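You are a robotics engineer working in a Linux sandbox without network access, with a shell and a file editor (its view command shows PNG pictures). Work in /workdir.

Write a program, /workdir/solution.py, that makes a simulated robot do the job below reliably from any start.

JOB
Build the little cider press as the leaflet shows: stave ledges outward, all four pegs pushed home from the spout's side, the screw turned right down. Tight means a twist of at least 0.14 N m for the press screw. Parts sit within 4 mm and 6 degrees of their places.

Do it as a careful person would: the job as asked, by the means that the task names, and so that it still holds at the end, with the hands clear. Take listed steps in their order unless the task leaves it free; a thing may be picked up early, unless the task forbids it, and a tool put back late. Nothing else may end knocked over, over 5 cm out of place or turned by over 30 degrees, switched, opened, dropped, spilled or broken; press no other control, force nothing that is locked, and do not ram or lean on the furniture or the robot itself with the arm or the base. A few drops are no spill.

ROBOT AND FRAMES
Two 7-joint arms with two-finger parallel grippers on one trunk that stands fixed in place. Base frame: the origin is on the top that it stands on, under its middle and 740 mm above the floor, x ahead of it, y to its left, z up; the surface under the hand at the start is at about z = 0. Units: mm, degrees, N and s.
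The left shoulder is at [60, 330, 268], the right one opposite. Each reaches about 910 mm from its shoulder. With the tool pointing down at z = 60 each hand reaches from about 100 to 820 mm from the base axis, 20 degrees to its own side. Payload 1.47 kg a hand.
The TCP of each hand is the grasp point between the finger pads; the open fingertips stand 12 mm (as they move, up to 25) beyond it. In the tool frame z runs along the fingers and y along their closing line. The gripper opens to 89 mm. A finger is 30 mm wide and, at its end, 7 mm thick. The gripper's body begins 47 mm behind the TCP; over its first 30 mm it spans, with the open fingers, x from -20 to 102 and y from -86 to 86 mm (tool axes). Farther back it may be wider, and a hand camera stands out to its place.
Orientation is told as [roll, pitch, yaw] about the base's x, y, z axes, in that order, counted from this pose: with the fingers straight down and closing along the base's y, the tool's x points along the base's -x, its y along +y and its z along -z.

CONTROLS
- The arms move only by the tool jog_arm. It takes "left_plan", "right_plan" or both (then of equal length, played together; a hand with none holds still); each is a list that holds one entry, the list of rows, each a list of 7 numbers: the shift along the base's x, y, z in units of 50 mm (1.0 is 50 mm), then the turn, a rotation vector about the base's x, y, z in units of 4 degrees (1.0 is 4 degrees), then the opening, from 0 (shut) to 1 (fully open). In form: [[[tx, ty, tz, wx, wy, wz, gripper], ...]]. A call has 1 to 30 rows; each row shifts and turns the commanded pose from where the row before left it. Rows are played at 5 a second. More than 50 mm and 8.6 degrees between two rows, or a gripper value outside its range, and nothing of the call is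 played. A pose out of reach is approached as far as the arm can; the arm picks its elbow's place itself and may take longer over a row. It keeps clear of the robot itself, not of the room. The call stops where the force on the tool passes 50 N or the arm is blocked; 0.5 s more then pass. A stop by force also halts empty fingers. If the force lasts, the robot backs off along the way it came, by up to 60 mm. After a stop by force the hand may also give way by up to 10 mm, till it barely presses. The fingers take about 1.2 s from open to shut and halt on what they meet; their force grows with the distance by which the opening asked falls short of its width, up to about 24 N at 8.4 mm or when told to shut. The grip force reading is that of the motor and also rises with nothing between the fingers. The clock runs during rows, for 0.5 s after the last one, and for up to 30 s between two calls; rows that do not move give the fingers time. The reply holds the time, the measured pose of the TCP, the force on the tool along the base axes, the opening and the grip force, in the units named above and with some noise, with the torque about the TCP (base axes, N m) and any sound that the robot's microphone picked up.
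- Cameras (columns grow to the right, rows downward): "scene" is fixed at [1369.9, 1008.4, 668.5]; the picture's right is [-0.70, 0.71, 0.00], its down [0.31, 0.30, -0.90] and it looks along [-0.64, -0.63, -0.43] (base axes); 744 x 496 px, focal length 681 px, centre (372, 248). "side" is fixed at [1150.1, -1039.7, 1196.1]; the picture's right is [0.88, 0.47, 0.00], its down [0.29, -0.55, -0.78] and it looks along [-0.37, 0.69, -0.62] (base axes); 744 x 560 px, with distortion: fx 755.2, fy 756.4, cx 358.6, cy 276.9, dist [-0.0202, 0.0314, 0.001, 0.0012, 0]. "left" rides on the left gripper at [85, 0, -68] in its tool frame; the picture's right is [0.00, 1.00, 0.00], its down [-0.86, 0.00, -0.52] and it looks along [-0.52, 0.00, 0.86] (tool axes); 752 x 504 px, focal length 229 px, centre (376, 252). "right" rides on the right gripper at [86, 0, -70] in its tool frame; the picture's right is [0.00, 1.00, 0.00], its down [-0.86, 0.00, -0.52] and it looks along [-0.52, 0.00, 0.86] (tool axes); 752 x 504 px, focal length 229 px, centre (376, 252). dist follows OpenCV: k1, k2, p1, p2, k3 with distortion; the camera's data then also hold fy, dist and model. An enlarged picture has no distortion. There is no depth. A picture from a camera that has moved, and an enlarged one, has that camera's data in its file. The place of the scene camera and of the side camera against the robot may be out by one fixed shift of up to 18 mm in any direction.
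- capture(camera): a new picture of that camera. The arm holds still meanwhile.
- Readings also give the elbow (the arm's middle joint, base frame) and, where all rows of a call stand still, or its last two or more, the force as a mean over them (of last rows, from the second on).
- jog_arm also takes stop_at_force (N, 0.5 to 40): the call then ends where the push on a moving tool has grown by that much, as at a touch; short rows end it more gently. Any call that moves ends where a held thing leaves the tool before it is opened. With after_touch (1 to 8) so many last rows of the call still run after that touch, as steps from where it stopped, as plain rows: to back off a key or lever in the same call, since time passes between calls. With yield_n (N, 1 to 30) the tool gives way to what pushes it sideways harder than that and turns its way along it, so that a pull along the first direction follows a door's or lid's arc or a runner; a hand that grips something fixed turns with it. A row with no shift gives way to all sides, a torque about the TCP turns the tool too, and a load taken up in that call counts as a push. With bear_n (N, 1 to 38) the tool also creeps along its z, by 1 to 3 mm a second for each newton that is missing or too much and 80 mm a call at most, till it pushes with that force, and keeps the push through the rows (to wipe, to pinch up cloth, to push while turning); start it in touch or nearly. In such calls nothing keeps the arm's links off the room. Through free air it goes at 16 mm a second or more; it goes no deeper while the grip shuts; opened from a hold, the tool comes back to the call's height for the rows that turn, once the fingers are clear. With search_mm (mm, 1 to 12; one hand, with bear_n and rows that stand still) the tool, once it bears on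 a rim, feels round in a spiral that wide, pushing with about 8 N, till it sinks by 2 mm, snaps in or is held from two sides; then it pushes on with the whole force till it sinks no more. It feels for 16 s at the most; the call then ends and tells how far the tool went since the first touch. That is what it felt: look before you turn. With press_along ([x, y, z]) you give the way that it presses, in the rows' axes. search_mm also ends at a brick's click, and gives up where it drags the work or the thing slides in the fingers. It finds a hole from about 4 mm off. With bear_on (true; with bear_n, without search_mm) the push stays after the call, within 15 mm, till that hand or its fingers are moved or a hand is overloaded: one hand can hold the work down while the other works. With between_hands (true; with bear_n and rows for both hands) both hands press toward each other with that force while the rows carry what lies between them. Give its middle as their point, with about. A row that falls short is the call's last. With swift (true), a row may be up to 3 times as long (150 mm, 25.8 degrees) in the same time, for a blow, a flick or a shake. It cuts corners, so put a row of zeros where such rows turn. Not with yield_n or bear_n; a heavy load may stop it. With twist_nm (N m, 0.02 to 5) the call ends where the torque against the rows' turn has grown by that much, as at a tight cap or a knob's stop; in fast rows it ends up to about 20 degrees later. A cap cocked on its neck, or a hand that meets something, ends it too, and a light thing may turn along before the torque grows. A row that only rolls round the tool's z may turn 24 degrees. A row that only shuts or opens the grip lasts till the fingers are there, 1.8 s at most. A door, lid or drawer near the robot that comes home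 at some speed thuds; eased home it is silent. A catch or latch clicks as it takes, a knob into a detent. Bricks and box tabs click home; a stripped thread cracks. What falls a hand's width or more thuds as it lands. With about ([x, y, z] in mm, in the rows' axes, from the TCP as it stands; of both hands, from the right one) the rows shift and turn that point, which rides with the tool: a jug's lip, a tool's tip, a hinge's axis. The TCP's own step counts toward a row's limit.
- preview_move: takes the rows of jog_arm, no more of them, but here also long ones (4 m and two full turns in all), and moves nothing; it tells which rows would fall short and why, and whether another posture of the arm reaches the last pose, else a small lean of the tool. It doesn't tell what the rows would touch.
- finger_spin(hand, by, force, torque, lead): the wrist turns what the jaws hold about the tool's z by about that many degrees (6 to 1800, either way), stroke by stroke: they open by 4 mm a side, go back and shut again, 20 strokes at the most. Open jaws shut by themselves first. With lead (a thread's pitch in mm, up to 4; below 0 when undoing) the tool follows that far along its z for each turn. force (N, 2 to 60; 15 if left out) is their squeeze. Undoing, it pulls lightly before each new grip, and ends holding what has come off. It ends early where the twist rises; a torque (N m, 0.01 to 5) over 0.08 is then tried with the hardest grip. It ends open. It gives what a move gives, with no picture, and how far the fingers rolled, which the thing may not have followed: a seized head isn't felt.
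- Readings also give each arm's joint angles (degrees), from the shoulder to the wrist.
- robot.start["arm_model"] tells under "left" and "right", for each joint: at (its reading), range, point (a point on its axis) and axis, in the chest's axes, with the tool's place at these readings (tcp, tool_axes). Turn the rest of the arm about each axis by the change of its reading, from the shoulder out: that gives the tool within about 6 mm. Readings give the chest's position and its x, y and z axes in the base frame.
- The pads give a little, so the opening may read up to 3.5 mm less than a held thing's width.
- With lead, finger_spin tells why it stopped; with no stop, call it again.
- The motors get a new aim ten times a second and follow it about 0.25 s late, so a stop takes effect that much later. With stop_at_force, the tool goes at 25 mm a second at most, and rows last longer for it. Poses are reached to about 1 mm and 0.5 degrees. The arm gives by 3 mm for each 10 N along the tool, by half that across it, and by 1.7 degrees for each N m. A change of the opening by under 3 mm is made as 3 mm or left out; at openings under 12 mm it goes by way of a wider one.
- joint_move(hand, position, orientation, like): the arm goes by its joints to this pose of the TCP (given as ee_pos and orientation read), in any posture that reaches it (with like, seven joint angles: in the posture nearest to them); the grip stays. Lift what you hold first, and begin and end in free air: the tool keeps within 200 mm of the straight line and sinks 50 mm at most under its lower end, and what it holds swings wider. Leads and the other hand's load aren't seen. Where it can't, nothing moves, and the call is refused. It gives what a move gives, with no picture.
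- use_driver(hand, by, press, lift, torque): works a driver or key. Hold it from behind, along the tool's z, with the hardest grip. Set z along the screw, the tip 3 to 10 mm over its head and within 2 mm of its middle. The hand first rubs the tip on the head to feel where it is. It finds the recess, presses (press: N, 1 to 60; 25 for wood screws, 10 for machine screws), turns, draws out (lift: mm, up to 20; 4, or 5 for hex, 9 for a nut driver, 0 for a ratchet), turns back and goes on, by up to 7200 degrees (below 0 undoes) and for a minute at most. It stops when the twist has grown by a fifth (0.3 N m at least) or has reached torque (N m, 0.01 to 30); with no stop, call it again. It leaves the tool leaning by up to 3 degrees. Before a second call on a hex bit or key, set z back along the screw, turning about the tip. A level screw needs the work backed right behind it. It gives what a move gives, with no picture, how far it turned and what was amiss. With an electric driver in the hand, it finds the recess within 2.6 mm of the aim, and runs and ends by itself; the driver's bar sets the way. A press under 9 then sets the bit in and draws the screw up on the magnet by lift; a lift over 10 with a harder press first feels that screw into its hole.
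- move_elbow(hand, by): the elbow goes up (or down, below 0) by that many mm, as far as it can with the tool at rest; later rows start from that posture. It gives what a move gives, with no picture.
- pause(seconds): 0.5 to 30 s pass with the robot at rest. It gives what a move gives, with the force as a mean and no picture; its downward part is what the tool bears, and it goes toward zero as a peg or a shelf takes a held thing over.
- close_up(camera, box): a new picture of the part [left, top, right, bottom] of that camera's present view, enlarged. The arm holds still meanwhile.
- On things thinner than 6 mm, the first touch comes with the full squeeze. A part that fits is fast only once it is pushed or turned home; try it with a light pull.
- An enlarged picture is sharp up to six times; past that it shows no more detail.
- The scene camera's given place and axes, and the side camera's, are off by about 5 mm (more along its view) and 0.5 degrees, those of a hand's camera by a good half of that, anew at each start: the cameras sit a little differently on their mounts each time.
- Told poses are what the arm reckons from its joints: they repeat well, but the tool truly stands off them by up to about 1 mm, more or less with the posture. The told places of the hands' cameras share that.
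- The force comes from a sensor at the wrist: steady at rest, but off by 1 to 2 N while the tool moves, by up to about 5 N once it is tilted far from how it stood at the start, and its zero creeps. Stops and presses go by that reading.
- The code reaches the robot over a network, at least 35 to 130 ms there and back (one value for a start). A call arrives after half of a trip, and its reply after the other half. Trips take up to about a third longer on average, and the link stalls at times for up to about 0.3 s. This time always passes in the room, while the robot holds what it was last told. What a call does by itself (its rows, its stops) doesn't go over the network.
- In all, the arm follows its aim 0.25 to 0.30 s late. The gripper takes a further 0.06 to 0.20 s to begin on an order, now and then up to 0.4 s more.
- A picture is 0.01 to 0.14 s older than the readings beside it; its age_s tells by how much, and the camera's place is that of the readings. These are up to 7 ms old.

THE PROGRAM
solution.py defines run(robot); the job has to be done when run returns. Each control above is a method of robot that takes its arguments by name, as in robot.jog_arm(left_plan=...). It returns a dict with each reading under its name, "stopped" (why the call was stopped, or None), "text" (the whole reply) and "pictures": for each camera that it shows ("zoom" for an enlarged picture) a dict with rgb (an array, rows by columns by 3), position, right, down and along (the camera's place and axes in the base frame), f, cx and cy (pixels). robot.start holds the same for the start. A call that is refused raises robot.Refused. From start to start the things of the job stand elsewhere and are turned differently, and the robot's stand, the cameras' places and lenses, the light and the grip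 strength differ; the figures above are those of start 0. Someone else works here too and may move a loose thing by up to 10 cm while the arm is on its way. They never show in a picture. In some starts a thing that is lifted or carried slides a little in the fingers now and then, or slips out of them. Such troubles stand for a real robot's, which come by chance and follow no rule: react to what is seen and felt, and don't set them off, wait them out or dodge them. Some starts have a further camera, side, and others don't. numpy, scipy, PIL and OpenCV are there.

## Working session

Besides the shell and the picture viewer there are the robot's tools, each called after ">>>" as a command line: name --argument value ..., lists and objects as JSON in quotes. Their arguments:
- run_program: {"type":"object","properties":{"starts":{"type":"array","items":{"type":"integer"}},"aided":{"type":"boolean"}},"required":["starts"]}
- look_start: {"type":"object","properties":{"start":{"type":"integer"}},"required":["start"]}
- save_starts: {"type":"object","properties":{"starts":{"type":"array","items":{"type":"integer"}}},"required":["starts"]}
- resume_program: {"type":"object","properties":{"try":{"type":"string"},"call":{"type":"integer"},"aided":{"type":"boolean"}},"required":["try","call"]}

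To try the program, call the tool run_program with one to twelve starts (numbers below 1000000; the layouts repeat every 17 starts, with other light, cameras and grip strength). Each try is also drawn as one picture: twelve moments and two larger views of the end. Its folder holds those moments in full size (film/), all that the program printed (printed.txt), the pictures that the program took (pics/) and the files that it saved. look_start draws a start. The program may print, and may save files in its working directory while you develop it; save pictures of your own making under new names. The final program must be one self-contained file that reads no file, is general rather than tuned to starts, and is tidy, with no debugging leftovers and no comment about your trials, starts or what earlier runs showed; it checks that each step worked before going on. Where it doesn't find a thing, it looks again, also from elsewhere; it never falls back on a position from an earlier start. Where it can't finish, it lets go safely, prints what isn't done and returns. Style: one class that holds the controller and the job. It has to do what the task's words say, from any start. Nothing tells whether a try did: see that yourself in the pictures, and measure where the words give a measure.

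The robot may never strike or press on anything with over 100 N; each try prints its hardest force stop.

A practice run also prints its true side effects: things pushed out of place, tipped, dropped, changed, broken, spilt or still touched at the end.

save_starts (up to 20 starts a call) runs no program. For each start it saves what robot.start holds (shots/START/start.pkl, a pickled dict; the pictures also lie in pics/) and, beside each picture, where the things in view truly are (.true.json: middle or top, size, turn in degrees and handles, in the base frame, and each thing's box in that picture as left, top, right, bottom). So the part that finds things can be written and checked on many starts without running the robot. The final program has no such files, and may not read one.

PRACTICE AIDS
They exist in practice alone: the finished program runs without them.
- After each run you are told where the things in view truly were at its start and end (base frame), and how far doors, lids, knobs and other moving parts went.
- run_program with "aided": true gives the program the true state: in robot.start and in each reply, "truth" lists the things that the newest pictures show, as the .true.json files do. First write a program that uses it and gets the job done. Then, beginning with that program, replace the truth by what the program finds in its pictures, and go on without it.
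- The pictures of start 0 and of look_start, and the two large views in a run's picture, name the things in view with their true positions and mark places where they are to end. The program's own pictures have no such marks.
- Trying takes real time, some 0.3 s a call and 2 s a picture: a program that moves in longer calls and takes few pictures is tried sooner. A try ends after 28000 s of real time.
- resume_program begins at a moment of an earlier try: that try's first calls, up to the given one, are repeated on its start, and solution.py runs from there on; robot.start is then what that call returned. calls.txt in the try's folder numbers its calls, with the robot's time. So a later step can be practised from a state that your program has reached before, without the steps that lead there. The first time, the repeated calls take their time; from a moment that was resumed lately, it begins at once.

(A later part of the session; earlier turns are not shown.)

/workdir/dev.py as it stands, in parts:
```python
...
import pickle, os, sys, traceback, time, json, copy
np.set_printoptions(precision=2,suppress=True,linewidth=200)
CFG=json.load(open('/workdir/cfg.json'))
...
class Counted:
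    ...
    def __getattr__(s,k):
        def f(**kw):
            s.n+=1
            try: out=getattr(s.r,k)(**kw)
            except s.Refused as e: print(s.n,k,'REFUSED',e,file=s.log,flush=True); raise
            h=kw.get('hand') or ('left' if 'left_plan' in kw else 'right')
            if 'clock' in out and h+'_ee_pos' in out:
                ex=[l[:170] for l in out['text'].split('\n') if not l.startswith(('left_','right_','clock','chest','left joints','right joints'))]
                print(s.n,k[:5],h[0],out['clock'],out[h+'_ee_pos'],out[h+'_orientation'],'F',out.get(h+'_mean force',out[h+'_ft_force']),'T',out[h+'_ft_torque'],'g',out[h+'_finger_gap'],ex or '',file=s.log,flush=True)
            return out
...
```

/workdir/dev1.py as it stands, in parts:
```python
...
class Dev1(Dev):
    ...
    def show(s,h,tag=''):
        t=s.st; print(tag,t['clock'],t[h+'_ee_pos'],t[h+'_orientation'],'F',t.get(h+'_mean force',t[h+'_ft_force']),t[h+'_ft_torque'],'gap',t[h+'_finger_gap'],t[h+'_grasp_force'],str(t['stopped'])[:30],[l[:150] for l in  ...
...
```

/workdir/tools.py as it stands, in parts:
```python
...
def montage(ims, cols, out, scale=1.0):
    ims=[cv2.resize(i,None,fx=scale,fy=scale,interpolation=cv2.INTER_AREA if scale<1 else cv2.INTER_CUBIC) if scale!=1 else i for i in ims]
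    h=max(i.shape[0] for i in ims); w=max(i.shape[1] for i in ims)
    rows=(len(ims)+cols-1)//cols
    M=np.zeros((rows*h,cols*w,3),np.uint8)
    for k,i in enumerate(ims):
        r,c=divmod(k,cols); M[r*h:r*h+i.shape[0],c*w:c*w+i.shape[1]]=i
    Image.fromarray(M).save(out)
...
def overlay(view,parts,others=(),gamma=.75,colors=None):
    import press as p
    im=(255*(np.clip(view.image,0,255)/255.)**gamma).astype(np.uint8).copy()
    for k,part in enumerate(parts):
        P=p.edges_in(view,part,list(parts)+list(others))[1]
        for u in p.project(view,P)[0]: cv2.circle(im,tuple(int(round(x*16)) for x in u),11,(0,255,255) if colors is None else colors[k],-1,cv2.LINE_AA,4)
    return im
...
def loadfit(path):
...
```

```bash
cd /workdir; sed -i "s/^np.set_printoptions/import warnings; warnings.simplefilter('ignore')\nnp.set_printoptions/" dev.py; ./lg 018 336 403 200 | grep "^#" | grep -v state; ./lg 018 388 402; grep -n "50 N" runs/018*/log.txt | cut -c1-250; cat > tmp/a.py <<'E'
from tools import *
from press import *
import sys
ims=[]
for f in sys.argv[1:]:
    V,P,O=loadfit(f); ims+=[overlay(V[-1],P,O)]
montage(ims,2,'tmp/m1.png',.8)
E
cp tmp/a.py show.py; ls runs/018*/ | grep fit | tr '\n' ' ' | cut -c1-400
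```

```text
# fit inspect upright [-0.11 0.15 -0.99 0.1 0.02 0. ] s0.64
# put upright left cost 0.0 [12]
# fit held upright [-0.65 0.42 -0.22 0.09 -0.2 -0.11] s0.67 bed [ 0.57 -0.29 -0.45 0.01 0.01 -0.02] s0.68
# fit held upright [ 0.27 -0.03 0.04 -0.01 -0.08 -0.09] s0.70 bed [ 0.04 -0.11 0.19 0. 0. -0. ] s0.68
# fit sits upright [-0.12 1.03 0.85 -0.01 -0.07 0.07] s0.73
# sits True off [-0.35 0.6 2.13 0.17 -0.15 -0.25] missing 1.3
# inspect upright ([291.3,432.9,1.3],[49.6,-0.2,-0.0]) left grip ([0.0,0.0,180.8],[180.0,0.0,180.0]) 30
# fit inspect upright [-0.24 -0.22 -0.43 -0.01 0.1 0.18] s0.65
# put upright left cost 0.9 [13]
# fit held upright [-0.52 0.07 -0.36 -0.05 0.29 -0.17] s0.65 bed [-0.89 0.62 0.12 0. -0. -0.07] s0.62
# fit held upright [-0.03 -0.02 0.11 0. -0.07 -0.01] s0.68 bed [ 0.14 0.04 0.09 0. -0. -0.01] s0.63
# fit sits upright [ 0.36 0.76 0.52 0.11 -0.4 -0.23] s0.67
# sits True off [-0.16 0.54 1.6 0.16 -0.08 -0.45] missing 1.1
# inspect peg ([629.1,551.7,18.4],[-0.8,85.4,-180.0]) left grip ([-18.4,-0.0,-13.9],[0.0,75.0,0.0]) 16
# fit inspect peg [-1.3 0.06 0.01 0.02 0.1 0. ] s0.68
# put peg left cost 1.3 [14]
# fit held peg [ 1.12 -0.22 0.2 -0.12 -0.06 -0.04] s0.66 bed [ 0.46 -0.4 0.98 -0.01 -0. 0.08] s0.55
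# fit held peg [ 0.75 -0.01 1.29 -0.03 -0.37 0. ] s0.73 bed [ 0.71 0.45 -0.15 -0.02 -0.01 0.06] s0.55
# fit sits peg [-0.2 0.3 0.9 0.29 0.16 -0. ] s0.28
# sits False off [-0.2 0.3 -2.69 0.29 0.16 -0. ] missing 3.6
# EXC the peg does not sit in its place
388 joint l 661.3 [599.8,91.8,120.2] [0.2,-15.0,-169.6] F [-0.2,-1.0,-0.7] T [0.12,0.01,-0.02] g 15.6 ['stops so far: 1,the hardest at 50 N']
389 l 663.2 [600.5,92.5,52.9] [0.1,-14.9,-169.5] F [-0.43,-0.8,-1.09] T [0.09,0.01,-0.01] g 15.6 ['stops so far: 1,the hardest at 50 N']
# fit held peg [ 1.12 -0.22 0.2 -0.12 -0.06 -0.04] s0.66 bed [ 0.46 -0.4 0.98 -0.01 -0. 0.08] s0.55
391 l 664.8 [591.1,91.2,55.6] [0.1,-14.9,-169.5] F [-0.35,-0.89,-0.94] T [0.11,-0.02,-0.01] g 15.6 ['stops so far: 1,the hardest at 50 N']
# fit held peg [ 0.75 -0.01 1.29 -0.03 -0.37 0. ] s0.73 bed [ 0.71 0.45 -0.15 -0.02 -0.01 0.06] s0.55
393 l 666.4 [589.9,91.1,56.2] [0.1,-14.9,-169.5] F [-0.74,-0.8,-0.6] T [0.07,-0.04,0.0] g 15.6 ['stops so far: 1,the hardest at 50 N']
394 l 671.4 [551.2,83.3,56.2] [0.1,-14.9,-169.5] F [-0.07,-0.77,-1.06] T [0.04,0.04,0.01] g 15.6 ['stops so far: 1,the hardest at 50 N']
395 l 673.0 [550.9,83.5,56.1] [0.1,-14.9,-169.5] F [-0.02,-0.65,-0.85] T [0.05,0.04,0.0] g 24.4 ['stops so far: 1,the hardest at 50 N']
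396 l 674.8 [563.2,86.0,104.2] [0.1,-14.9,-169.5] F [-0.49,-0.35,-0.53] T [0.05,0.03,0.0] g 24.4 ['stops so far: 1,the hardest at 50 N']
397 joint l 677.0 [593.5,91.7,90.8] [-0.1,-24.9,-169.3] F [-0.3,-0.8,-0.9] T [0.07,0.03,-0.03] g 24.4 ['stops so far: 1,the hardest at 50 N']
398 l 678.2 [593.5,91.9,90.9] [-0.1,-24.8,-169.2] F [-0.38,-0.71,-1.11] T [0.04,0.03,-0.01] g 24.4 ['stops so far: 1,the hardest at 50 N']
399 l 680.1 [593.5,91.9,90.8] [-0.1,-24.8,-169.2] F [-0.4,-0.72,-1.13] T [0.05,0.05,-0.02] g 0.0 ['stops so far: 1,the hardest at 50 N']
400 l 682.7 [593.0,93.0,50.4] [-0.1,-24.8,-169.2] F [-0.09,-0.61,-0.94] T [0.05,0.07,-0.03] g 0.0 ['stops so far: 1,the hardest at 50 N']
401 l 686.4 [562.4,87.0,50.7] [0.0,-24.6,-169.2] F [0.5,-0.4,-0.6] T [0.02,0.0,0.01] g 0.0 ['stops so far: 1,the hardest at 50 N',"row 16: F
402 l 688.0 [593.5,92.5,90.1] [0.1,-25.6,-169.7] F [-0.53,-0.45,-0.38] T [0.07,0.05,-0.03] g 0.0 ['stops so far: 1,the hardest at 50 N']
# fit sits peg [-0.2 0.3 0.9 0.29 0.16 -0. ] s0.28
# sits False off [-0.2 0.3 -2.69 0.29 0.16 -0. ] missing 3.6
# EXC the peg does not sit in its place
#state 403 ['hoop']
3:337 joint l 573.6 [255.0, 555.9, 258.1] [-0.2, 0.2, 159.3] F [0.7, -0.5, -1.0] T [0.07, 0.12, 0.02] g 38.4 ['stops so far: 1, the hardest at 50 N']
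4:338 jog_a l 575.0 [255.7, 556.4, 257.3] [-0.2, 0.3, 158.9] F [0.11, -1.04, -0.66] T [0.19, 0.04, 0.02] g 43.6 ['stops so far: 1, the hardest at 50 N']
5:340 jog_a l 576.9 [325.2, 528.7, 232.6] [-0.2, 0.3, 158.9] F [0.42, -0.84, -0.71] T [0.12, 0.03, 0.02] g 43.6 ['stops so far: 1, the hardest at 50 N']
7:342 jog_a l 578.4 [325.4, 528.9, 227.1] [-0.2, 0.3, 158.9] F [0.26, -0.86, -0.4] T [0.15, 0.05, 0.02] g 43.6 ['stops so far: 1, the hardest at 50 N']
8:343 jog_a l 581.3 [325.2, 529.2, 181.8] [-0.2, 0.3, 158.9] F [0.2, -0.77, -0.59] T [0.13, 0.03, 0.02] g 43.6 ['stops so far: 1, the hardest at 50 N']
9:344 jog_a l 583.1 [325.2, 529.2, 181.9] [-0.2, 0.3, 158.9] F [0.18, -0.85, -0.49] T [0.13, 0.03, 0.02] g 30.0 ['stops so far: 1, the hardest at 50 N']
10:345 jog_a l 586.3 [325.5, 528.6, 226.4] [-0.2, 0.3, 158.9] F [-0.05, -0.71, -1.7] T [0.09, 0.01, 0.01] g 30.0 ['stops so far: 1, the hardest at 50 N']
12:346 jog_a l 589.0 [325.1, 529.3, 359.6] [-0.2, 0.3, 158.9] F [-0.56, -0.92, -1.12] T [0.12, -0.01, 0.02] g 30.0 ['stops so far: 1, the hardest at 50 N']
13:347 joint l 591.5 [494.8, 72.3, 359.5] [0.1, 0.2, 100.5] F [0.2, -0.5, -2.0] T [0.08, 0.06, 0.01] g 30.0 ['stops so far: 1, the hardest at 50 N']
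14:348 jog_a l 593.5 [494.1, 72.8, 273.0] [0.1, 0.2, 100.5] F [0.03, -0.62, -2.02] T [0.03, -0.05, 0.02] g 30.0 ['stops so far: 1, the hardest at 50 N']
16:350 jog_a l 596.4 [494.7, 73.8, 236.6] [0.1, 0.2, 100.5] F [0.15, -0.99, -1.72] T [0.15, 0.05, 0.01] g 30.0 ['stops so far: 1, the hardest at 50 N']
18:352 jog_a l 598.1 [495.6, 75.7, 234.9] [0.1, 0.2, 100.5] F [-0.34, -0.85, -1.87] T [0.12, -0.01, 0.02] g 30.0 ['stops so far: 1, the hardest at 50 N']
19:353 jog_a l 602.6 [496.0, 74.4, 204.1] [0.1, 0.2, 100.5] F [-0.6, -0.8, -0.1] T [0.09, -0.08, 0.03] g 30.0 ['stops so far: 1, the hardest at 50 N', "stopped in row 19 (left hand): the force on the tool changed by as much as was asked; the commande
20:354 jog_a l 604.2 [496.0, 74.4, 204.1] [0.1, 0.2, 100.5] F [-0.6, -0.72, -0.57] T [0.1, -0.06, 0.02] g 39.1 ['stops so far: 1, the hardest at 50 N']
21:355 jog_a l 606.2 [495.8, 74.5, 254.3] [0.1, 0.3, 100.5] F [-0.4, -0.51, -0.77] T [0.08, -0.06, 0.01] g 39.1 ['stops so far: 1, the hardest at 50 N']
26:357 jog_a l 608.2 [495.5, 74.9, 269.9] [0.1, 0.2, 100.5] F [-0.64, -0.56, -0.72] T [0.12, -0.06, 0.02] g 44.4 ['stops so far: 1, the hardest at 50 N']
27:358 joint l 611.2 [338.8, 489.4, 269.9] [-0.2, -0.3, 49.5] F [-0.4, -0.3, -0.5] T [0.05, -0.04, 0.02] g 44.4 ['stops so far: 1, the hardest at 50 N']
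28:359 jog_a l 612.4 [339.3, 489.3, 257.7] [-0.2, -0.3, 49.5] F [-0.18, -0.5, -0.79] T [0.1, -0.08, 0.02] g 44.4 ['stops so far: 1, the hardest at 50 N']
29:361 jog_a l 614.3 [290.4, 432.2, 232.4] [-0.2, -0.3, 49.5] F [-0.23, -0.39, -0.88] T [0.0, 0.01, 0.02] g 44.4 ['stops so far: 1, the hardest at 50 N']
31:363 jog_a l 615.7 [290.9, 432.5, 226.6] [-0.1, -0.2, 49.5] F [-0.26, -0.23, -0.62] T [0.03, -0.04, 0.02] g 44.4 ['stops so far: 1, the hardest at 50 N']
32:364 jog_a l 618.8 [290.9, 432.4, 181.8] [-0.1, -0.2, 49.5] F [-0.43, -0.47, -0.55] T [0.09, -0.03, 0.03] g 44.4 ['stops so far: 1, the hardest at 50 N']
33:365 jog_a l 620.6 [290.9, 432.5, 181.8] [-0.1, -0.3, 49.9] F [-0.5, -0.67, -0.36] T [0.09, -0.06, 0.02] g 30.0 ['stops so far: 1, the hardest at 50 N']
34:366 jog_a l 623.8 [291.0, 432.3, 226.8] [-0.1, -0.3, 49.9] F [-0.54, -0.5, -1.76] T [0.04, -0.05, 0.02] g 30.0 ['stops so far: 1, the hardest at 50 N']
36:367 joint l 626.2 [452.0, 305.2, 272.8] [0.1, 0.1, 100.5] F [-0.2, -0.3, -1.7] T [0.04, -0.01, 0.02] g 30.0 ['stops so far: 1, the hardest at 50 N']
37:368 jog_a l 627.5 [451.7, 305.6, 272.7] [0.1, 0.1, 100.5] F [-0.4, -0.46, -1.91] T [0.09, -0.04, 0.02] g 30.0 ['stops so far: 1, the hardest at 50 N']
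39:370 jog_a l 630.3 [451.3, 304.3, 237.3] [0.1, 0.1, 100.5] F [-0.65, -0.44, -1.91] T [0.06, -0.07, 0.02] g 30.0 ['stops so far: 1, the hardest at 50 N']
41:372 jog_a l 632.0 [451.0, 304.9, 235.0] [0.1, 0.1, 100.5] F [-0.56, -0.33, -2.19] T [0.01, -0.05, 0.02] g 30.0 ['stops so far: 1, the hardest at 50 N']
42:373 jog_a l 636.4 [451.7, 305.0, 204.2] [0.1, 0.1, 100.5] F [-0.5, -0.3, -0.1] T [0.06, -0.04, 0.02] g 30.0 ['stops so far: 1, the hardest at 50 N', "stopped in row 19 (left hand): the force on the tool changed by as much as was asked; the command
43:374 jog_a l 638.0 [451.7, 305.0, 204.1] [0.1, 0.1, 100.5] F [-0.39, -0.28, -0.29] T [0.04, -0.04, 0.01] g 39.1 ['stops so far: 1, the hardest at 50 N']
44:375 jog_a l 639.8 [451.8, 305.2, 253.9] [0.1, -0.3, 100.5] F [-0.45, -0.78, -0.54] T [0.11, 0.01, 0.01] g 39.1 ['stops so far: 1, the hardest at 50 N']
49:377 jog_a l 642.4 [451.8, 305.1, 269.8] [0.1, -0.3, 100.5] F [-0.71, -0.42, -0.61] T [0.06, -0.07, 0.02] g 30.4 ['stops so far: 1, the hardest at 50 N']
50:378 joint l 644.3 [580.7, 552.9, 269.8] [0.0, -10.5, 179.3] F [0.2, -0.7, -0.8] T [0.1, 0.05, -0.01] g 30.4 ['stops so far: 1, the hardest at 50 N']
51:379 jog_a l 646.9 [581.2, 552.3, 125.2] [0.0, -10.3, 179.1] F [-0.19, -0.44, -0.94] T [0.03, -0.02, 0.01] g 30.4 ['stops so far: 1, the hardest at 50 N']
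52:381 jog_a l 648.8 [649.9, 551.5, 86.9] [0.0, -10.2, 179.1] F [0.06, -0.64, -0.78] T [0.11, 0.0, -0.01] g 30.4 ['stops so far: 1, the hardest at 50 N']
54:383 jog_a l 650.2 [649.3, 551.3, 83.9] [0.0, -10.3, 179.1] F [-0.18, -0.64, -0.87] T [0.07, 0.0, 0.0] g 30.4 ['stops so far: 1, the hardest at 50 N']
55:384 jog_a l 653.2 [640.7, 551.8, 39.5] [0.0, -10.3, 179.1] F [-0.33, -1.09, -0.77] T [0.15, -0.02, -0.01] g 30.4 ['stops so far: 1, the hardest at 50 N']
56:385 jog_a l 654.8 [641.4, 550.8, 39.7] [0.0, -10.3, 179.1] F [-0.38, -0.9, -0.7] T [0.1, 0.01, 0.0] g 15.6 ['stops so far: 1, the hardest at 50 N']
57:386 jog_a l 658.1 [641.5, 551.6, 84.7] [0.0, -10.2, 179.1] F [-0.06, -0.6, -0.91] T [0.05, 0.02, 0.0] g 15.6 ['stops so far: 1, the hardest at 50 N']
59:387 jog_a l 659.6 [641.6, 551.7, 120.3] [0.0, -10.2, 179.1] F [-0.26, -0.88, -0.35] T [0.16, 0.07, -0.02] g 15.6 ['stops so far: 1, the hardest at 50 N']
60:388 joint l 661.3 [599.8, 91.8, 120.2] [0.2, -15.0, -169.6] F [-0.2, -1.0, -0.7] T [0.12, 0.01, -0.02] g 15.6 ['stops so far: 1, the hardest at 50 N']
61:389 jog_a l 663.2 [600.5, 92.5, 52.9] [0.1, -14.9, -169.5] F [-0.43, -0.8, -1.09] T [0.09, 0.01, -0.01] g 15.6 ['stops so far: 1, the hardest at 50 N']
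63:391 jog_a l 664.8 [591.1, 91.2, 55.6] [0.1, -14.9, -169.5] F [-0.35, -0.89, -0.94] T [0.11, -0.02, -0.01] g 15.6 ['stops so far: 1, the hardest at 50 N']
65:393 jog_a l 666.4 [589.9, 91.1, 56.2] [0.1, -14.9, -169.5] F [-0.74, -0.8, -0.6] T [0.07, -0.04, 0.0] g 15.6 ['stops so far: 1, the hardest at 50 N']
66:394 jog_a l 671.4 [551.2, 83.3, 56.2] [0.1, -14.9, -169.5] F [-0.07, -0.77, -1.06] T [0.04, 0.04, 0.01] g 15.6 ['stops so far: 1, the hardest at 50 N']
67:395 jog_a l 673.0 [550.9, 83.5, 56.1] [0.1, -14.9, -169.5] F [-0.02, -0.65, -0.85] T [0.05, 0.04, 0.0] g 24.4 ['stops so far: 1, the hardest at 50 N']
68:396 jog_a l 674.8 [563.2, 86.0, 104.2] [0.1, -14.9, -169.5] F [-0.49, -0.35, -0.53] T [0.05, 0.03, 0.0] g 24.4 ['stops so far: 1, the hardest at 50 N']
69:397 joint l 677.0 [593.5, 91.7, 90.8] [-0.1, -24.9, -169.3] F [-0.3, -0.8, -0.9] T [0.07, 0.03, -0.03] g 24.4 ['stops so far: 1, the hardest at 50 N']
70:398 jog_a l 678.2 [593.5, 91.9, 90.9] [-0.1, -24.8, -169.2] F [-0.38, -0.71, -1.11] T [0.04, 0.03, -0.01] g 24.4 ['stops so far: 1, the hardest at 50 N']
71:399 jog_a l 680.1 [593.5, 91.9, 90.8] [-0.1, -24.8, -169.2] F [-0.4, -0.72, -1.13] T [0.05, 0.05, -0.02] g 0.0 ['stops so far: 1, the hardest at 50 N']
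72:400 jog_a l 682.7 [593.0, 93.0, 50.4] [-0.1, -24.8, -169.2] F [-0.09, -0.61, -0.94] T [0.05, 0.07, -0.03] g 0.0 ['stops so far: 1, the hardest at 50 N']
73:401 jog_a l 686.4 [562.4, 87.0, 50.7] [0.0, -24.6, -169.2] F [0.5, -0.4, -0.6] T [0.02, 0.0, 0.01] g 0.0 ['stops so far: 1, the hardest at 50 N', "stopped in row 16 (left hand): the force on the tool changed by as much as was asked; the commanded 
74:402 jog_a l 688.0 [593.5, 92.5, 90.1] [0.1, -25.6, -169.7] F [-0.53, -0.45, -0.38] T [0.07, 0.05, -0.03] g 0.0 ['stops so far: 1, the hardest at 50 N']
79:404 jog_a l 690.0 [593.3, 92.6, 179.3] [0.1, -25.6, -169.7] F [-0.74, -0.58, -0.18] T [0.09, 0.1, -0.04] g 0.0 ['stops so far: 1, the hardest at 50 N']
80:405 joint l 692.1 [433.2, 75.2, 330.6] [0.0, 12.1, -180.0] F [-0.1, -1.0, -0.6] T [0.14, -0.01, 0.06] g 0.0 ['stops so far: 1, the hardest at 50 N']
81:406 jog_a l 693.3 [433.2, 75.1, 330.5] [-0.1, 12.1, -180.0] F [-0.1, -0.86, -0.6] T [0.12, -0.02, 0.05] g 0.0 ['stops so far: 1, the hardest at 50 N']
82:408 jog_a l 694.6 [463.4, 75.7, 331.0] [-0.1, 12.1, -180.0] F [-0.17, -0.92, -0.75] T [0.18, -0.1, 0.06] g 0.0 ['stops so far: 1, the hardest at 50 N']
83:410 jog_a l 695.9 [433.3, 105.4, 330.5] [-0.1, 12.1, -180.0] F [-0.79, -0.23, -1.2] T [0.03, -0.03, 0.03] g 0.0 ['stops so far: 1, the hardest at 50 N']
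84:412 jog_a l 697.2 [403.0, 75.2, 331.0] [-0.1, 12.1, -180.0] F [-0.48, -0.82, -0.91] T [0.08, -0.06, 0.04] g 0.0 ['stops so far: 1, the hardest at 50 N']
85:414 jog_a l 698.5 [433.0, 45.5, 330.4] [-0.1, 12.0, -180.0] F [0.26, -0.69, -0.97] T [0.02, -0.03, 0.03] g 0.0 ['stops so far: 1, the hardest at 50 N']
89:416 joint l 708.0 [528.8, -232.0, 129.5] [0.2, -15.1, -92.4] F [-0.6, -0.3, -0.8] T [-0.01, -0.06, 0.06] g 0.0 ['stops so far: 1, the hardest at 50 N']
90:417 jog_a l 709.9 [528.7, -231.8, 129.2] [0.2, -15.1, -92.4] F [-0.6, -0.4, -0.95] T [-0.03, -0.05, 0.07] g 30.0 ['stops so far: 1, the hardest at 50 N']
91:419 jog_a l 711.7 [531.7, -165.2, 86.0] [0.2, -15.1, -92.4] F [-0.39, -0.51, -1.12] T [0.04, -0.04, 0.06] g 30.0 ['stops so far: 1, the hardest at 50 N']
93:421 jog_a l 713.2 [531.6, -166.9, 80.7] [0.2, -15.8, -91.9] F [-0.35, -0.89, -0.72] T [0.08, -0.03, 0.06] g 30.0 ['stops so far: 1, the hardest at 50 N']
94:422 jog_a l 716.2 [532.0, -178.7, 38.5] [0.2, -15.7, -91.9] F [1.28, 0.01, 0.29] T [0.09, 0.0, 0.02] g 30.0 ['stops so far: 1, the hardest at 50 N']
95:423 jog_a l 717.8 [532.2, -179.1, 39.0] [0.4, -15.9, -92.4] F [2.81, -0.36, 0.4] T [0.16, -0.04, -0.07] g 25.9 ['stops so far: 1, the hardest at 50 N']
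96:424 jog_a l 719.2 [531.1, -179.8, 38.4] [0.0, -16.2, -91.8] F [-0.38, -0.59, 1.15] T [0.01, -0.05, 0.06] g 29.5 ['stops so far: 1, the hardest at 50 N']
97:425 jog_a l 721.4 [531.5, -164.8, 85.8] [0.0, -16.2, -91.7] F [-0.18, -0.87, -0.83] T [0.14, 0.05, 0.04] g 29.5 ['stops so far: 1, the hardest at 50 N']
101:426 joint l 724.8 [529.5, -231.0, 130.4] [-0.1, -16.1, -91.7] F [-0.3, -1.2, -1.0] T [0.1, 0.0, 0.05] g 30.0 ['stops so far: 1, the hardest at 50 N']
102:427 jog_a l 726.0 [529.4, -231.2, 130.5] [0.0, -16.2, -91.8] F [-0.29, -0.94, -1.05] T [0.07, -0.04, 0.05] g 30.0 ['stops so far: 1, the hardest at 50 N']
103:429 jog_a l 727.9 [531.4, -165.7, 85.6] [0.0, -16.2, -91.7] F [-0.41, -0.75, -0.89] T [0.08, -0.02, 0.06] g 29.5 ['stops so far: 1, the hardest at 50 N']
105:431 jog_a l 729.3 [530.4, -166.2, 79.4] [0.0, -17.1, -89.7] F [-0.33, -0.6, -0.65] T [0.02, -0.04, 0.06] g 29.5 ['stops so far: 1, the hardest at 50 N']
106:432 jog_a l 732.2 [530.5, -178.9, 38.4] [0.0, -17.1, -89.8] F [-0.6, 1.11, 2.36] T [0.02, -0.06, 0.05] g 30.0 ['stops so far: 1, the hardest at 50 N', "stopped in row 12 (left hand): the force on the tool changed by as much as was asked; the comm
< truncated lines 113-179 >
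....0, 437.6, 135.0] [-0.1, -14.8, -180.0] F [0.1, -0.6, -0.7] T [0.08, 0.06, 0.01] g 30.4 ['stops so far: 1, the hardest at 50 N']
206:523 jog_a l 878.6 [560.3, 437.5, 135.0] [-0.1, -14.9, 179.9] F [0.06, -0.53, -0.83] T [0.06, 0.04, 0.01] g 30.4 ['stops so far: 1, the hardest at 50 N']
207:525 jog_a l 880.5 [626.7, 437.3, 91.0] [-0.1, -14.9, 179.9] F [0.14, -0.54, -0.56] T [0.05, 0.02, 0.01] g 30.4 ['stops so far: 1, the hardest at 50 N']
209:527 jog_a l 881.9 [625.3, 437.9, 87.0] [-0.1, -14.9, 180.0] F [-0.07, -0.6, -0.53] T [0.1, 0.02, 0.0] g 30.4 ['stops so far: 1, the hardest at 50 N']
210:528 jog_a l 884.9 [613.3, 437.9, 44.0] [-0.1, -14.9, 180.0] F [-0.16, -0.71, -0.6] T [0.07, 0.01, 0.01] g 30.4 ['stops so far: 1, the hardest at 50 N']
211:529 jog_a l 886.7 [613.3, 437.5, 44.2] [-0.1, -14.9, 179.9] F [-0.16, -0.98, -0.5] T [0.17, 0.06, 0.05] g 17.2 ['stops so far: 1, the hardest at 50 N']
212:530 jog_a l 889.9 [613.1, 437.8, 88.4] [-0.1, -14.9, 179.9] F [-0.28, -0.73, -0.42] T [0.1, 0.0, 0.0] g 15.6 ['stops so far: 1, the hardest at 50 N']
214:531 jog_a l 891.4 [613.1, 437.4, 120.6] [-0.1, -14.9, 179.9] F [-0.7, -0.75, -0.24] T [0.08, 0.01, 0.01] g 15.6 ['stops so far: 1, the hardest at 50 N']
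215:532 joint l 892.8 [556.5, 324.3, 119.7] [0.1, -15.0, -169.1] F [-0.6, -0.7, -0.9] T [0.08, -0.04, 0.01] g 15.6 ['stops so far: 1, the hardest at 50 N']
216:533 jog_a l 894.6 [557.2, 324.9, 57.8] [0.1, -15.2, -169.1] F [0.24, -0.49, 2.24] T [0.09, 0.18, 0.0] g 15.6 ['stops so far: 1, the hardest at 50 N']
218:535 jog_a l 896.5 [554.2, 324.6, 59.6] [0.1, -6.3, -169.2] F [1.65, -0.26, 1.63] T [0.07, 0.02, 0.0] g 15.6 ['stops so far: 1, the hardest at 50 N']
219:536 jog_a l 898.1 [544.6, 322.9, 59.9] [0.1, -6.4, -169.3] F [2.08, 0.17, 2.4] T [0.02, 0.12, 0.03] g 15.6 ['stops so far: 1, the hardest at 50 N']
221:538 jog_a l 899.8 [542.1, 322.8, 58.5] [0.1, -6.3, -169.3] F [1.87, -0.12, 2.84] T [0.02, 0.11, 0.03] g 15.6 ['stops so far: 1, the hardest at 50 N']
222:539 jog_a l 902.1 [536.5, 321.8, 58.5] [0.1, -6.2, -169.3] F [1.5, -0.3, 2.1] T [0.07, 0.1, 0.02] g 15.6 ['stops so far: 1, the hardest at 50 N', "stopped in row 9 (left hand): the force on the tool changed by as much as was asked; the commanded 
223:540 jog_a l 903.7 [544.1, 323.7, 57.0] [0.1, -6.1, -169.2] F [-0.22, -0.58, -0.35] T [0.1, -0.01, 0.02] g 15.6 ['stops so far: 1, the hardest at 50 N']
225:542 jog_a l 905.4 [542.3, 322.3, 57.0] [0.1, -6.1, -169.2] F [0.22, -0.75, -0.43] T [0.11, 0.08, 0.02] g 15.6 ['stops so far: 1, the hardest at 50 N']
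226:543 jog_a l 907.9 [536.6, 322.0, 58.2] [0.1, -6.2, -169.2] F [1.0, -0.3, 1.3] T [0.01, 0.04, 0.04] g 15.6 ['stops so far: 1, the hardest at 50 N', "stopped in row 9 (left hand): the force on the tool changed by as much as was asked; the commanded
227:544 jog_a l 909.5 [543.7, 322.3, 57.3] [0.1, -6.1, -169.3] F [-0.28, -0.87, -0.37] T [0.1, -0.04, 0.03] g 15.6 ['stops so far: 1, the hardest at 50 N']
229:546 jog_a l 911.2 [542.4, 323.9, 60.1] [0.1, -6.1, -169.2] F [-0.21, -0.62, -0.27] T [0.08, 0.0, 0.02] g 15.6 ['stops so far: 1, the hardest at 50 N']
230:547 jog_a l 913.8 [536.1, 321.4, 59.8] [-0.1, -6.0, -169.2] F [0.2, -0.7, -0.6] T [0.09, 0.04, 0.03] g 15.6 ['stops so far: 1, the hardest at 50 N', "stopped in row 10 (left hand): the force on the tool changed by as much as was asked; the comman
231:548 jog_a l 915.4 [544.3, 323.2, 58.1] [-0.1, -6.0, -169.7] F [-0.23, -0.55, -0.41] T [0.09, -0.05, 0.02] g 15.6 ['stops so far: 1, the hardest at 50 N']
233:550 jog_a l 916.9 [543.3, 322.6, 59.2] [0.2, -4.2, -169.7] F [-0.15, -0.68, -0.56] T [0.06, 0.01, 0.03] g 15.6 ['stops so far: 1, the hardest at 50 N']
234:551 jog_a l 918.3 [541.6, 321.5, 59.1] [0.2, -4.3, -169.7] F [-0.29, -0.53, -0.68] T [0.09, -0.01, 0.03] g 15.6 ['stops so far: 1, the hardest at 50 N']
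235:552 jog_a l 920.5 [536.2, 319.3, 59.4] [0.1, -4.4, -169.7] F [0.9, 0.0, 2.0] T [0.02, 0.08, 0.03] g 15.6 ['stops so far: 1, the hardest at 50 N', "stopped in row 8 (left hand): the force on the tool changed by as much as was asked; the commanded 
236:553 jog_a l 922.1 [543.2, 322.6, 58.0] [0.2, -4.3, -169.7] F [-0.63, -0.6, 0.98] T [0.04, 0.04, 0.03] g 15.6 ['stops so far: 1, the hardest at 50 N']
238:555 jog_a l 923.7 [543.6, 322.6, 59.1] [-0.1, -2.9, -169.7] F [0.07, -0.72, 0.3] T [0.08, 0.05, 0.03] g 15.6 ['stops so far: 1, the hardest at 50 N']
239:556 jog_a l 925.1 [542.2, 323.8, 59.0] [-0.1, -3.0, -169.7] F [1.35, -0.47, 1.74] T [0.03, 0.04, 0.04] g 15.6 ['stops so far: 1, the hardest at 50 N']
240:557 jog_a l 927.7 [534.3, 322.6, 60.1] [-0.1, -2.9, -169.6] F [-0.8, -0.8, 2.1] T [0.08, 0.14, 0.02] g 15.6 ['stops so far: 1, the hardest at 50 N', "stopped in row 10 (left hand): the force on the tool changed by as much as was asked; the comman
241:558 jog_a l 929.5 [544.3, 322.3, 58.4] [-0.1, -2.9, -169.7] F [-0.62, -0.36, 1.76] T [0.01, 0.1, 0.03] g 15.6 ['stops so far: 1, the hardest at 50 N']
246:559 jog_a l 934.8 [544.5, 322.6, 238.5] [-0.1, -2.8, -169.6] F [-0.49, -0.58, -0.19] T [0.04, 0.01, 0.03] g 15.6 ['stops so far: 1, the hardest at 50 N']
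247:560 joint l 936.6 [599.6, 290.2, 240.0] [0.2, -3.0, 134.7] F [-0.1, -0.7, -0.7] T [0.1, 0.02, 0.03] g 15.6 ['stops so far: 1, the hardest at 50 N']
248:561 jog_a l 939.4 [599.3, 290.1, 70.7] [0.2, -3.0, 134.8] F [0.22, -0.84, -1.04] T [0.13, 0.05, 0.03] g 15.6 ['stops so far: 1, the hardest at 50 N']
250:563 jog_a l 941.9 [598.6, 290.8, 36.3] [0.1, -1.1, 134.5] F [0.02, -0.57, -0.66] T [0.11, 0.03, 0.03] g 15.6 ['stops so far: 1, the hardest at 50 N']
252:565 jog_a l 943.3 [597.7, 291.7, 36.5] [0.0, 1.8, 134.9] F [-0.09, -0.83, -0.74] T [0.13, -0.03, 0.04] g 15.6 ['stops so far: 1, the hardest at 50 N']
253:566 jog_a l 944.8 [597.5, 291.6, 33.6] [0.0, 1.8, 134.9] F [-0.18, -0.75, -0.44] T [0.1, 0.0, 0.04] g 15.6 ['stops so far: 1, the hardest at 50 N']
254:567 jog_a l 946.6 [598.1, 292.3, 30.5] [0.0, 1.8, 134.9] F [0.0, -0.8, -0.6] T [0.11, 0.01, 0.04] g 15.6 ['stops so far: 1, the hardest at 50 N', "stopped in row 6 (left hand): the force on the tool changed by as much as was asked; the commanded 
255:568 jog_a l 948.2 [598.0, 292.3, 30.5] [0.0, 1.8, 134.9] F [-0.04, -0.81, -0.66] T [0.12, 0.05, 0.04] g 24.4 ['stops so far: 1, the hardest at 50 N']
256:569 jog_a l 950.2 [596.6, 294.0, 80.3] [0.0, 1.8, 134.9] F [-0.35, -0.97, -0.47] T [0.11, -0.03, 0.04] g 24.4 ['stops so far: 1, the hardest at 50 N']
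261:571 joint l 957.0 [646.5, 337.7, 119.4] [0.1, -9.6, -127.3] F [-0.3, -0.8, -0.2] T [0.1, -0.01, 0.03] g 24.4 ['stops so far: 1, the hardest at 50 N']
262:572 jog_a l 958.5 [646.5, 337.6, 119.3] [0.1, -9.6, -127.3] F [-0.2, -0.77, -0.22] T [0.09, -0.01, 0.03] g 29.5 ['stops so far: 1, the hardest at 50 N']
263:574 jog_a l 960.3 [688.9, 392.8, 82.2] [0.1, -9.6, -127.3] F [0.0, -0.48, -0.34] T [0.09, 0.0, 0.04] g 29.5 ['stops so far: 1, the hardest at 50 N']
265:576 jog_a l 961.7 [688.5, 393.4, 78.8] [0.0, -10.2, -127.3] F [-0.44, -0.64, -0.61] T [0.08, -0.01, 0.04] g 29.5 ['stops so far: 1, the hardest at 50 N']
266:577 jog_a l 964.5 [683.5, 387.0, 33.9] [0.0, -10.2, -127.3] F [-0.06, -0.9, -0.3] T [0.11, 0.0, 0.03] g 29.5 ['stops so far: 1, the hardest at 50 N']
267:578 jog_a l 966.5 [683.6, 387.0, 34.1] [-0.2, -10.7, -127.2] F [-0.34, -1.06, -0.04] T [0.11, 0.01, 0.03] g 15.6 ['stops so far: 1, the hardest at 50 N']
268:579 jog_a l 969.7 [683.2, 387.2, 79.2] [-0.2, -10.7, -127.2] F [-0.28, -0.29, -0.79] T [0.0, -0.05, 0.04] g 15.6 ['stops so far: 1, the hardest at 50 N']
270:580 jog_a l 971.2 [683.5, 387.4, 119.9] [-0.2, -10.7, -127.2] F [-0.6, -0.52, 0.0] T [0.03, 0.01, 0.03] g 15.6 ['stops so far: 1, the hardest at 50 N']
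271:581 joint l 972.5 [602.1, 93.1, 119.9] [-0.2, -14.9, -169.3] F [-0.4, -1.2, -0.9] T [0.13, 0.03, -0.01] g 15.6 ['stops so far: 1, the hardest at 50 N']
272:582 jog_a l 974.1 [602.9, 93.9, 61.0] [-0.2, -15.1, -169.1] F [0.49, -0.77, 0.5] T [0.0, 0.15, 0.06] g 15.6 ['stops so far: 1, the hardest at 50 N']
274:584 jog_a l 975.8 [600.4, 94.7, 62.3] [0.1, -7.4, -168.8] F [2.55, -0.56, 1.95] T [0.03, 0.16, 0.04] g 15.6 ['stops so far: 1, the hardest at 50 N']
275:585 jog_a l 977.4 [589.9, 93.0, 61.5] [0.0, -7.5, -169.0] F [1.46, -0.12, 1.91] T [0.09, 0.1, 0.0] g 15.6 ['stops so far: 1, the hardest at 50 N']
277:587 jog_a l 979.1 [587.9, 92.2, 61.1] [0.0, -7.5, -169.0] F [1.76, -0.18, 2.8] T [0.05, 0.1, 0.01] g 15.6 ['stops so far: 1, the hardest at 50 N']
278:588 jog_a l 981.1 [583.5, 92.0, 61.3] [0.0, -7.5, -168.9] F [1.7, -0.9, 1.6] T [0.09, 0.17, 0.03] g 15.6 ['stops so far: 1, the hardest at 50 N', "stopped in row 7 (left hand): the force on the tool changed by as much as was asked; the commanded 
279:589 jog_a l 982.8 [589.9, 92.4, 59.1] [0.0, -7.4, -168.9] F [-0.33, -0.55, 0.17] T [0.04, 0.02, 0.03] g 15.6 ['stops so far: 1, the hardest at 50 N']
281:591 jog_a l 984.3 [588.8, 92.4, 59.5] [0.0, -7.4, -169.0] F [0.3, -0.18, 0.14] T [0.04, 0.05, 0.02] g 15.6 ['stops so far: 1, the hardest at 50 N']
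282:592 jog_a l 986.6 [583.1, 91.9, 60.9] [0.1, -7.1, -168.9] F [0.8, -0.3, -0.3] T [0.07, -0.02, 0.02] g 15.6 ['stops so far: 1, the hardest at 50 N', "stopped in row 8 (left hand): the force on the tool changed by as much as was asked; the commande
283:593 jog_a l 988.2 [590.5, 92.6, 59.9] [0.1, -7.1, -168.9] F [-0.06, -0.56, -0.69] T [0.06, 0.04, 0.02] g 15.6 ['stops so far: 1, the hardest at 50 N']
285:595 jog_a l 989.9 [588.8, 93.0, 63.2] [0.1, -7.1, -168.9] F [-0.25, -0.61, -0.53] T [0.03, -0.03, 0.02] g 15.6 ['stops so far: 1, the hardest at 50 N']
286:596 jog_a l 992.4 [580.1, 90.4, 63.9] [0.1, -7.2, -168.9] F [-0.5, -0.4, 0.0] T [0.04, -0.05, 0.02] g 15.6 ['stops so far: 1, the hardest at 50 N', "stopped in row 10 (left hand): the force on the tool changed by as much as was asked; the command
287:597 jog_a l 994.2 [590.7, 93.9, 61.4] [0.1, -7.1, -168.9] F [-0.28, -0.63, -0.64] T [0.08, 0.01, 0.02] g 15.6 ['stops so far: 1, the hardest at 50 N']
289:599 jog_a l 996.0 [588.8, 91.0, 61.5] [0.1, -7.1, -168.9] F [-0.22, -0.74, -0.33] T [0.09, 0.02, 0.02] g 15.6 ['stops so far: 1, the hardest at 50 N']
290:600 jog_a l 998.6 [578.3, 88.9, 61.7] [0.1, -7.2, -168.9] F [-0.6, -0.6, -0.9] T [0.07, -0.05, 0.02] g 15.6 ['stops so far: 1, the hardest at 50 N', "stopped in row 10 (left hand): the force on the tool changed by as much as was asked; the comman
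291:601 jog_a l 1000.6 [590.7, 93.3, 61.5] [0.1, -7.1, -168.9] F [0.03, -0.63, -0.49] T [0.09, 0.03, 0.02] g 15.6 ['stops so far: 1, the hardest at 50 N']
293:603 jog_a l 1002.4 [588.4, 94.5, 61.5] [0.1, -7.1, -168.9] F [-0.02, -0.33, -0.79] T [0.01, 0.02, 0.03] g 15.6 ['stops so far: 1, the hardest at 50 N']
294:604 jog_a l 1005.3 [572.6, 91.1, 62.9] [0.2, -6.8, -168.8] F [1.0, -0.5, -0.4] T [0.07, 0.0, 0.03] g 15.6 ['stops so far: 1, the hardest at 50 N', "stopped in row 12 (left hand): the force on the tool changed by as much as was asked; the commande
295:605 jog_a l 1007.7 [591.2, 92.8, 61.5] [0.0, -7.1, -169.1] F [-0.02, -0.5, -0.52] T [0.06, 0.01, 0.02] g 15.6 ['stops so far: 1, the hardest at 50 N']
300:606 jog_a l 1016.0 [590.8, 93.3, 239.2] [0.0, -7.1, -169.1] F [-0.77, -0.4, 0.04] T [0.07, -0.02, 0.03] g 15.6 ['stops so far: 1, the hardest at 50 N']
301:607 joint l 1018.6 [639.4, 37.7, 239.7] [-0.1, -6.7, 89.7] F [-0.2, -0.5, -0.7] T [0.07, 0.0, 0.01] g 15.6 ['stops so far: 1, the hardest at 50 N']
302:608 jog_a l 1021.4 [639.4, 38.3, 74.4] [0.1, -6.8, 89.8] F [-0.34, -0.75, -0.53] T [0.11, -0.05, 0.02] g 15.6 ['stops so far: 1, the hardest at 50 N']
304:610 jog_a l 1023.9 [639.7, 39.4, 40.4] [-0.1, -4.1, 89.8] F [0.1, -0.66, -0.65] T [0.1, 0.02, 0.04] g 15.6 ['stops so far: 1, the hardest at 50 N']
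306:612 jog_a l 1025.5 [639.5, 40.3, 40.3] [-0.1, -1.6, 89.8] F [-0.31, -0.67, -0.64] T [0.09, -0.03, 0.03] g 15.6 ['stops so far: 1, the hardest at 50 N']
307:613 jog_a l 1026.9 [640.2, 39.7, 35.6] [-0.1, -1.6, 89.8] F [-0.22, -0.57, -0.67] T [0.1, 0.01, 0.03] g 15.6 ['stops so far: 1, the hardest at 50 N']
308:614 jog_a l 1029.1 [640.3, 39.8, 33.1] [-0.1, -1.6, 89.8] F [-0.3, -0.4, 0.2] T [0.03, -0.06, 0.03] g 15.6 ['stops so far: 1, the hardest at 50 N', "stopped in row 8 (left hand): the force on the tool changed by as much as was asked; the commande
309:615 jog_a l 1030.5 [640.3, 39.8, 33.0] [-0.1, -1.6, 89.8] F [-0.46, -0.31, -0.51] T [0.07, -0.06, 0.03] g 24.4 ['stops so far: 1, the hardest at 50 N']
310:616 jog_a l 1032.7 [640.0, 38.5, 83.3] [0.0, -1.2, 89.8] F [-0.6, -0.5, -0.43] T [0.03, -0.03, 0.03] g 24.4 ['stops so far: 1, the hardest at 50 N']
315:618 jog_a l 1038.0 [639.4, 38.7, 149.7] [0.0, -1.2, 89.8] F [-0.52, -0.44, -0.35] T [0.09, -0.01, 0.03] g 29.5 ['stops so far: 1, the hardest at 50 N']
316:619 joint l 1040.0 [291.1, 53.0, 150.0] [-0.2, -23.2, 89.9] F [-0.6, -0.6, -1.1] T [0.14, -0.07, -0.02] g 29.5 ['stops so far: 1, the hardest at 50 N']
317:620 jog_a l 1041.2 [291.4, 52.6, 147.8] [-0.2, -23.2, 90.0] F [0.0, -0.65, -0.5] T [0.08, 0.0, 0.02] g 29.5 ['stops so far: 1, the hardest at 50 N']
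318:622 jog_a l 1043.2 [291.3, -7.2, 95.9] [0.5, -23.1, 89.7] F [1.92, -0.17, 2.49] T [0.02, 0.25, 0.05] g 29.5 ['the right upper arm leant on something, up to 6 N', 'stops so far: 1, the hardest at 50 N']
320:624 jog_a l 1044.5 [291.9, -4.4, 92.6] [0.8, -22.4, 89.9] F [3.29, -1.48, 4.33] T [0.01, 0.48, 0.19] g 29.5 ['stops so far: 1, the hardest at 50 N']
321:625 jog_a l 1045.6 [291.8, -3.5, 90.6] [0.5, -22.4, 89.8] F [0.4, -0.1, -0.2] T [0.04, 0.05, 0.04] g 29.5 ['stops so far: 1, the hardest at 50 N', "stopped in row 3 (left hand): the force on the tool changed by as much as was asked; the commanded
322:626 jog_a l 1046.8 [291.0, -3.0, 91.3] [0.0, -22.7, 89.8] F [-0.17, -0.85, -0.42] T [0.16, -0.02, 0.01] g 29.5 ['stops so far: 1, the hardest at 50 N']
323:627 jog_a l 1048.9 [290.9, -22.2, 137.9] [0.0, -22.7, 89.8] F [-0.37, -0.44, -0.08] T [0.09, -0.06, -0.01] g 29.5 ['stops so far: 1, the hardest at 50 N']
327:628 joint l 1053.3 [290.9, 55.0, 146.9] [-0.1, -22.6, 89.8] F [0.1, -0.8, -0.3] T [0.14, 0.03, 0.03] g 29.5 ['stops so far: 1, the hardest at 50 N']
328:629 jog_a l 1054.5 [290.8, 54.9, 146.9] [0.0, -22.7, 89.8] F [-0.05, -0.68, -0.39] T [0.1, 0.04, 0.03] g 29.5 ['stops so far: 1, the hardest at 50 N']
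329:631 jog_a l 1056.4 [290.3, -4.5, 94.9] [0.0, -22.7, 89.8] F [0.1, -0.7, -0.8] T [0.12, 0.06, 0.04] g 29.5 ['stops so far: 1, the hardest at 50 N']
fit0341_inspect.pkl fit0349_held.pkl fit0351_held.pkl fit0356_sits.pkl fit0362_inspect.pkl fit0369_held.pkl fit0371_held.pkl fit0376_sits.pkl fit0382_inspect.pkl fit0390_held.pkl fit0392_held.pkl fit0403_sits.pkl fit0415_scan.pkl fit0420_inspect.pkl fit0430_inspect.pkl fit0439_inspect.pkl fit0448_inspect.pkl fit0461_scan.pkl fit0468_inspect.pkl fit0476_held.pkl fit0478_held.pkl fit0489_sits.pkl fi
```

```bash
cd /workdir; sed -i "s/'left joints','right joints'))\]/'left joints','right joints','stops so far'))]/" dev.py
./p show.py '018*/fit0403*' '018*/fit0392*'
```

```text
(no output)
```

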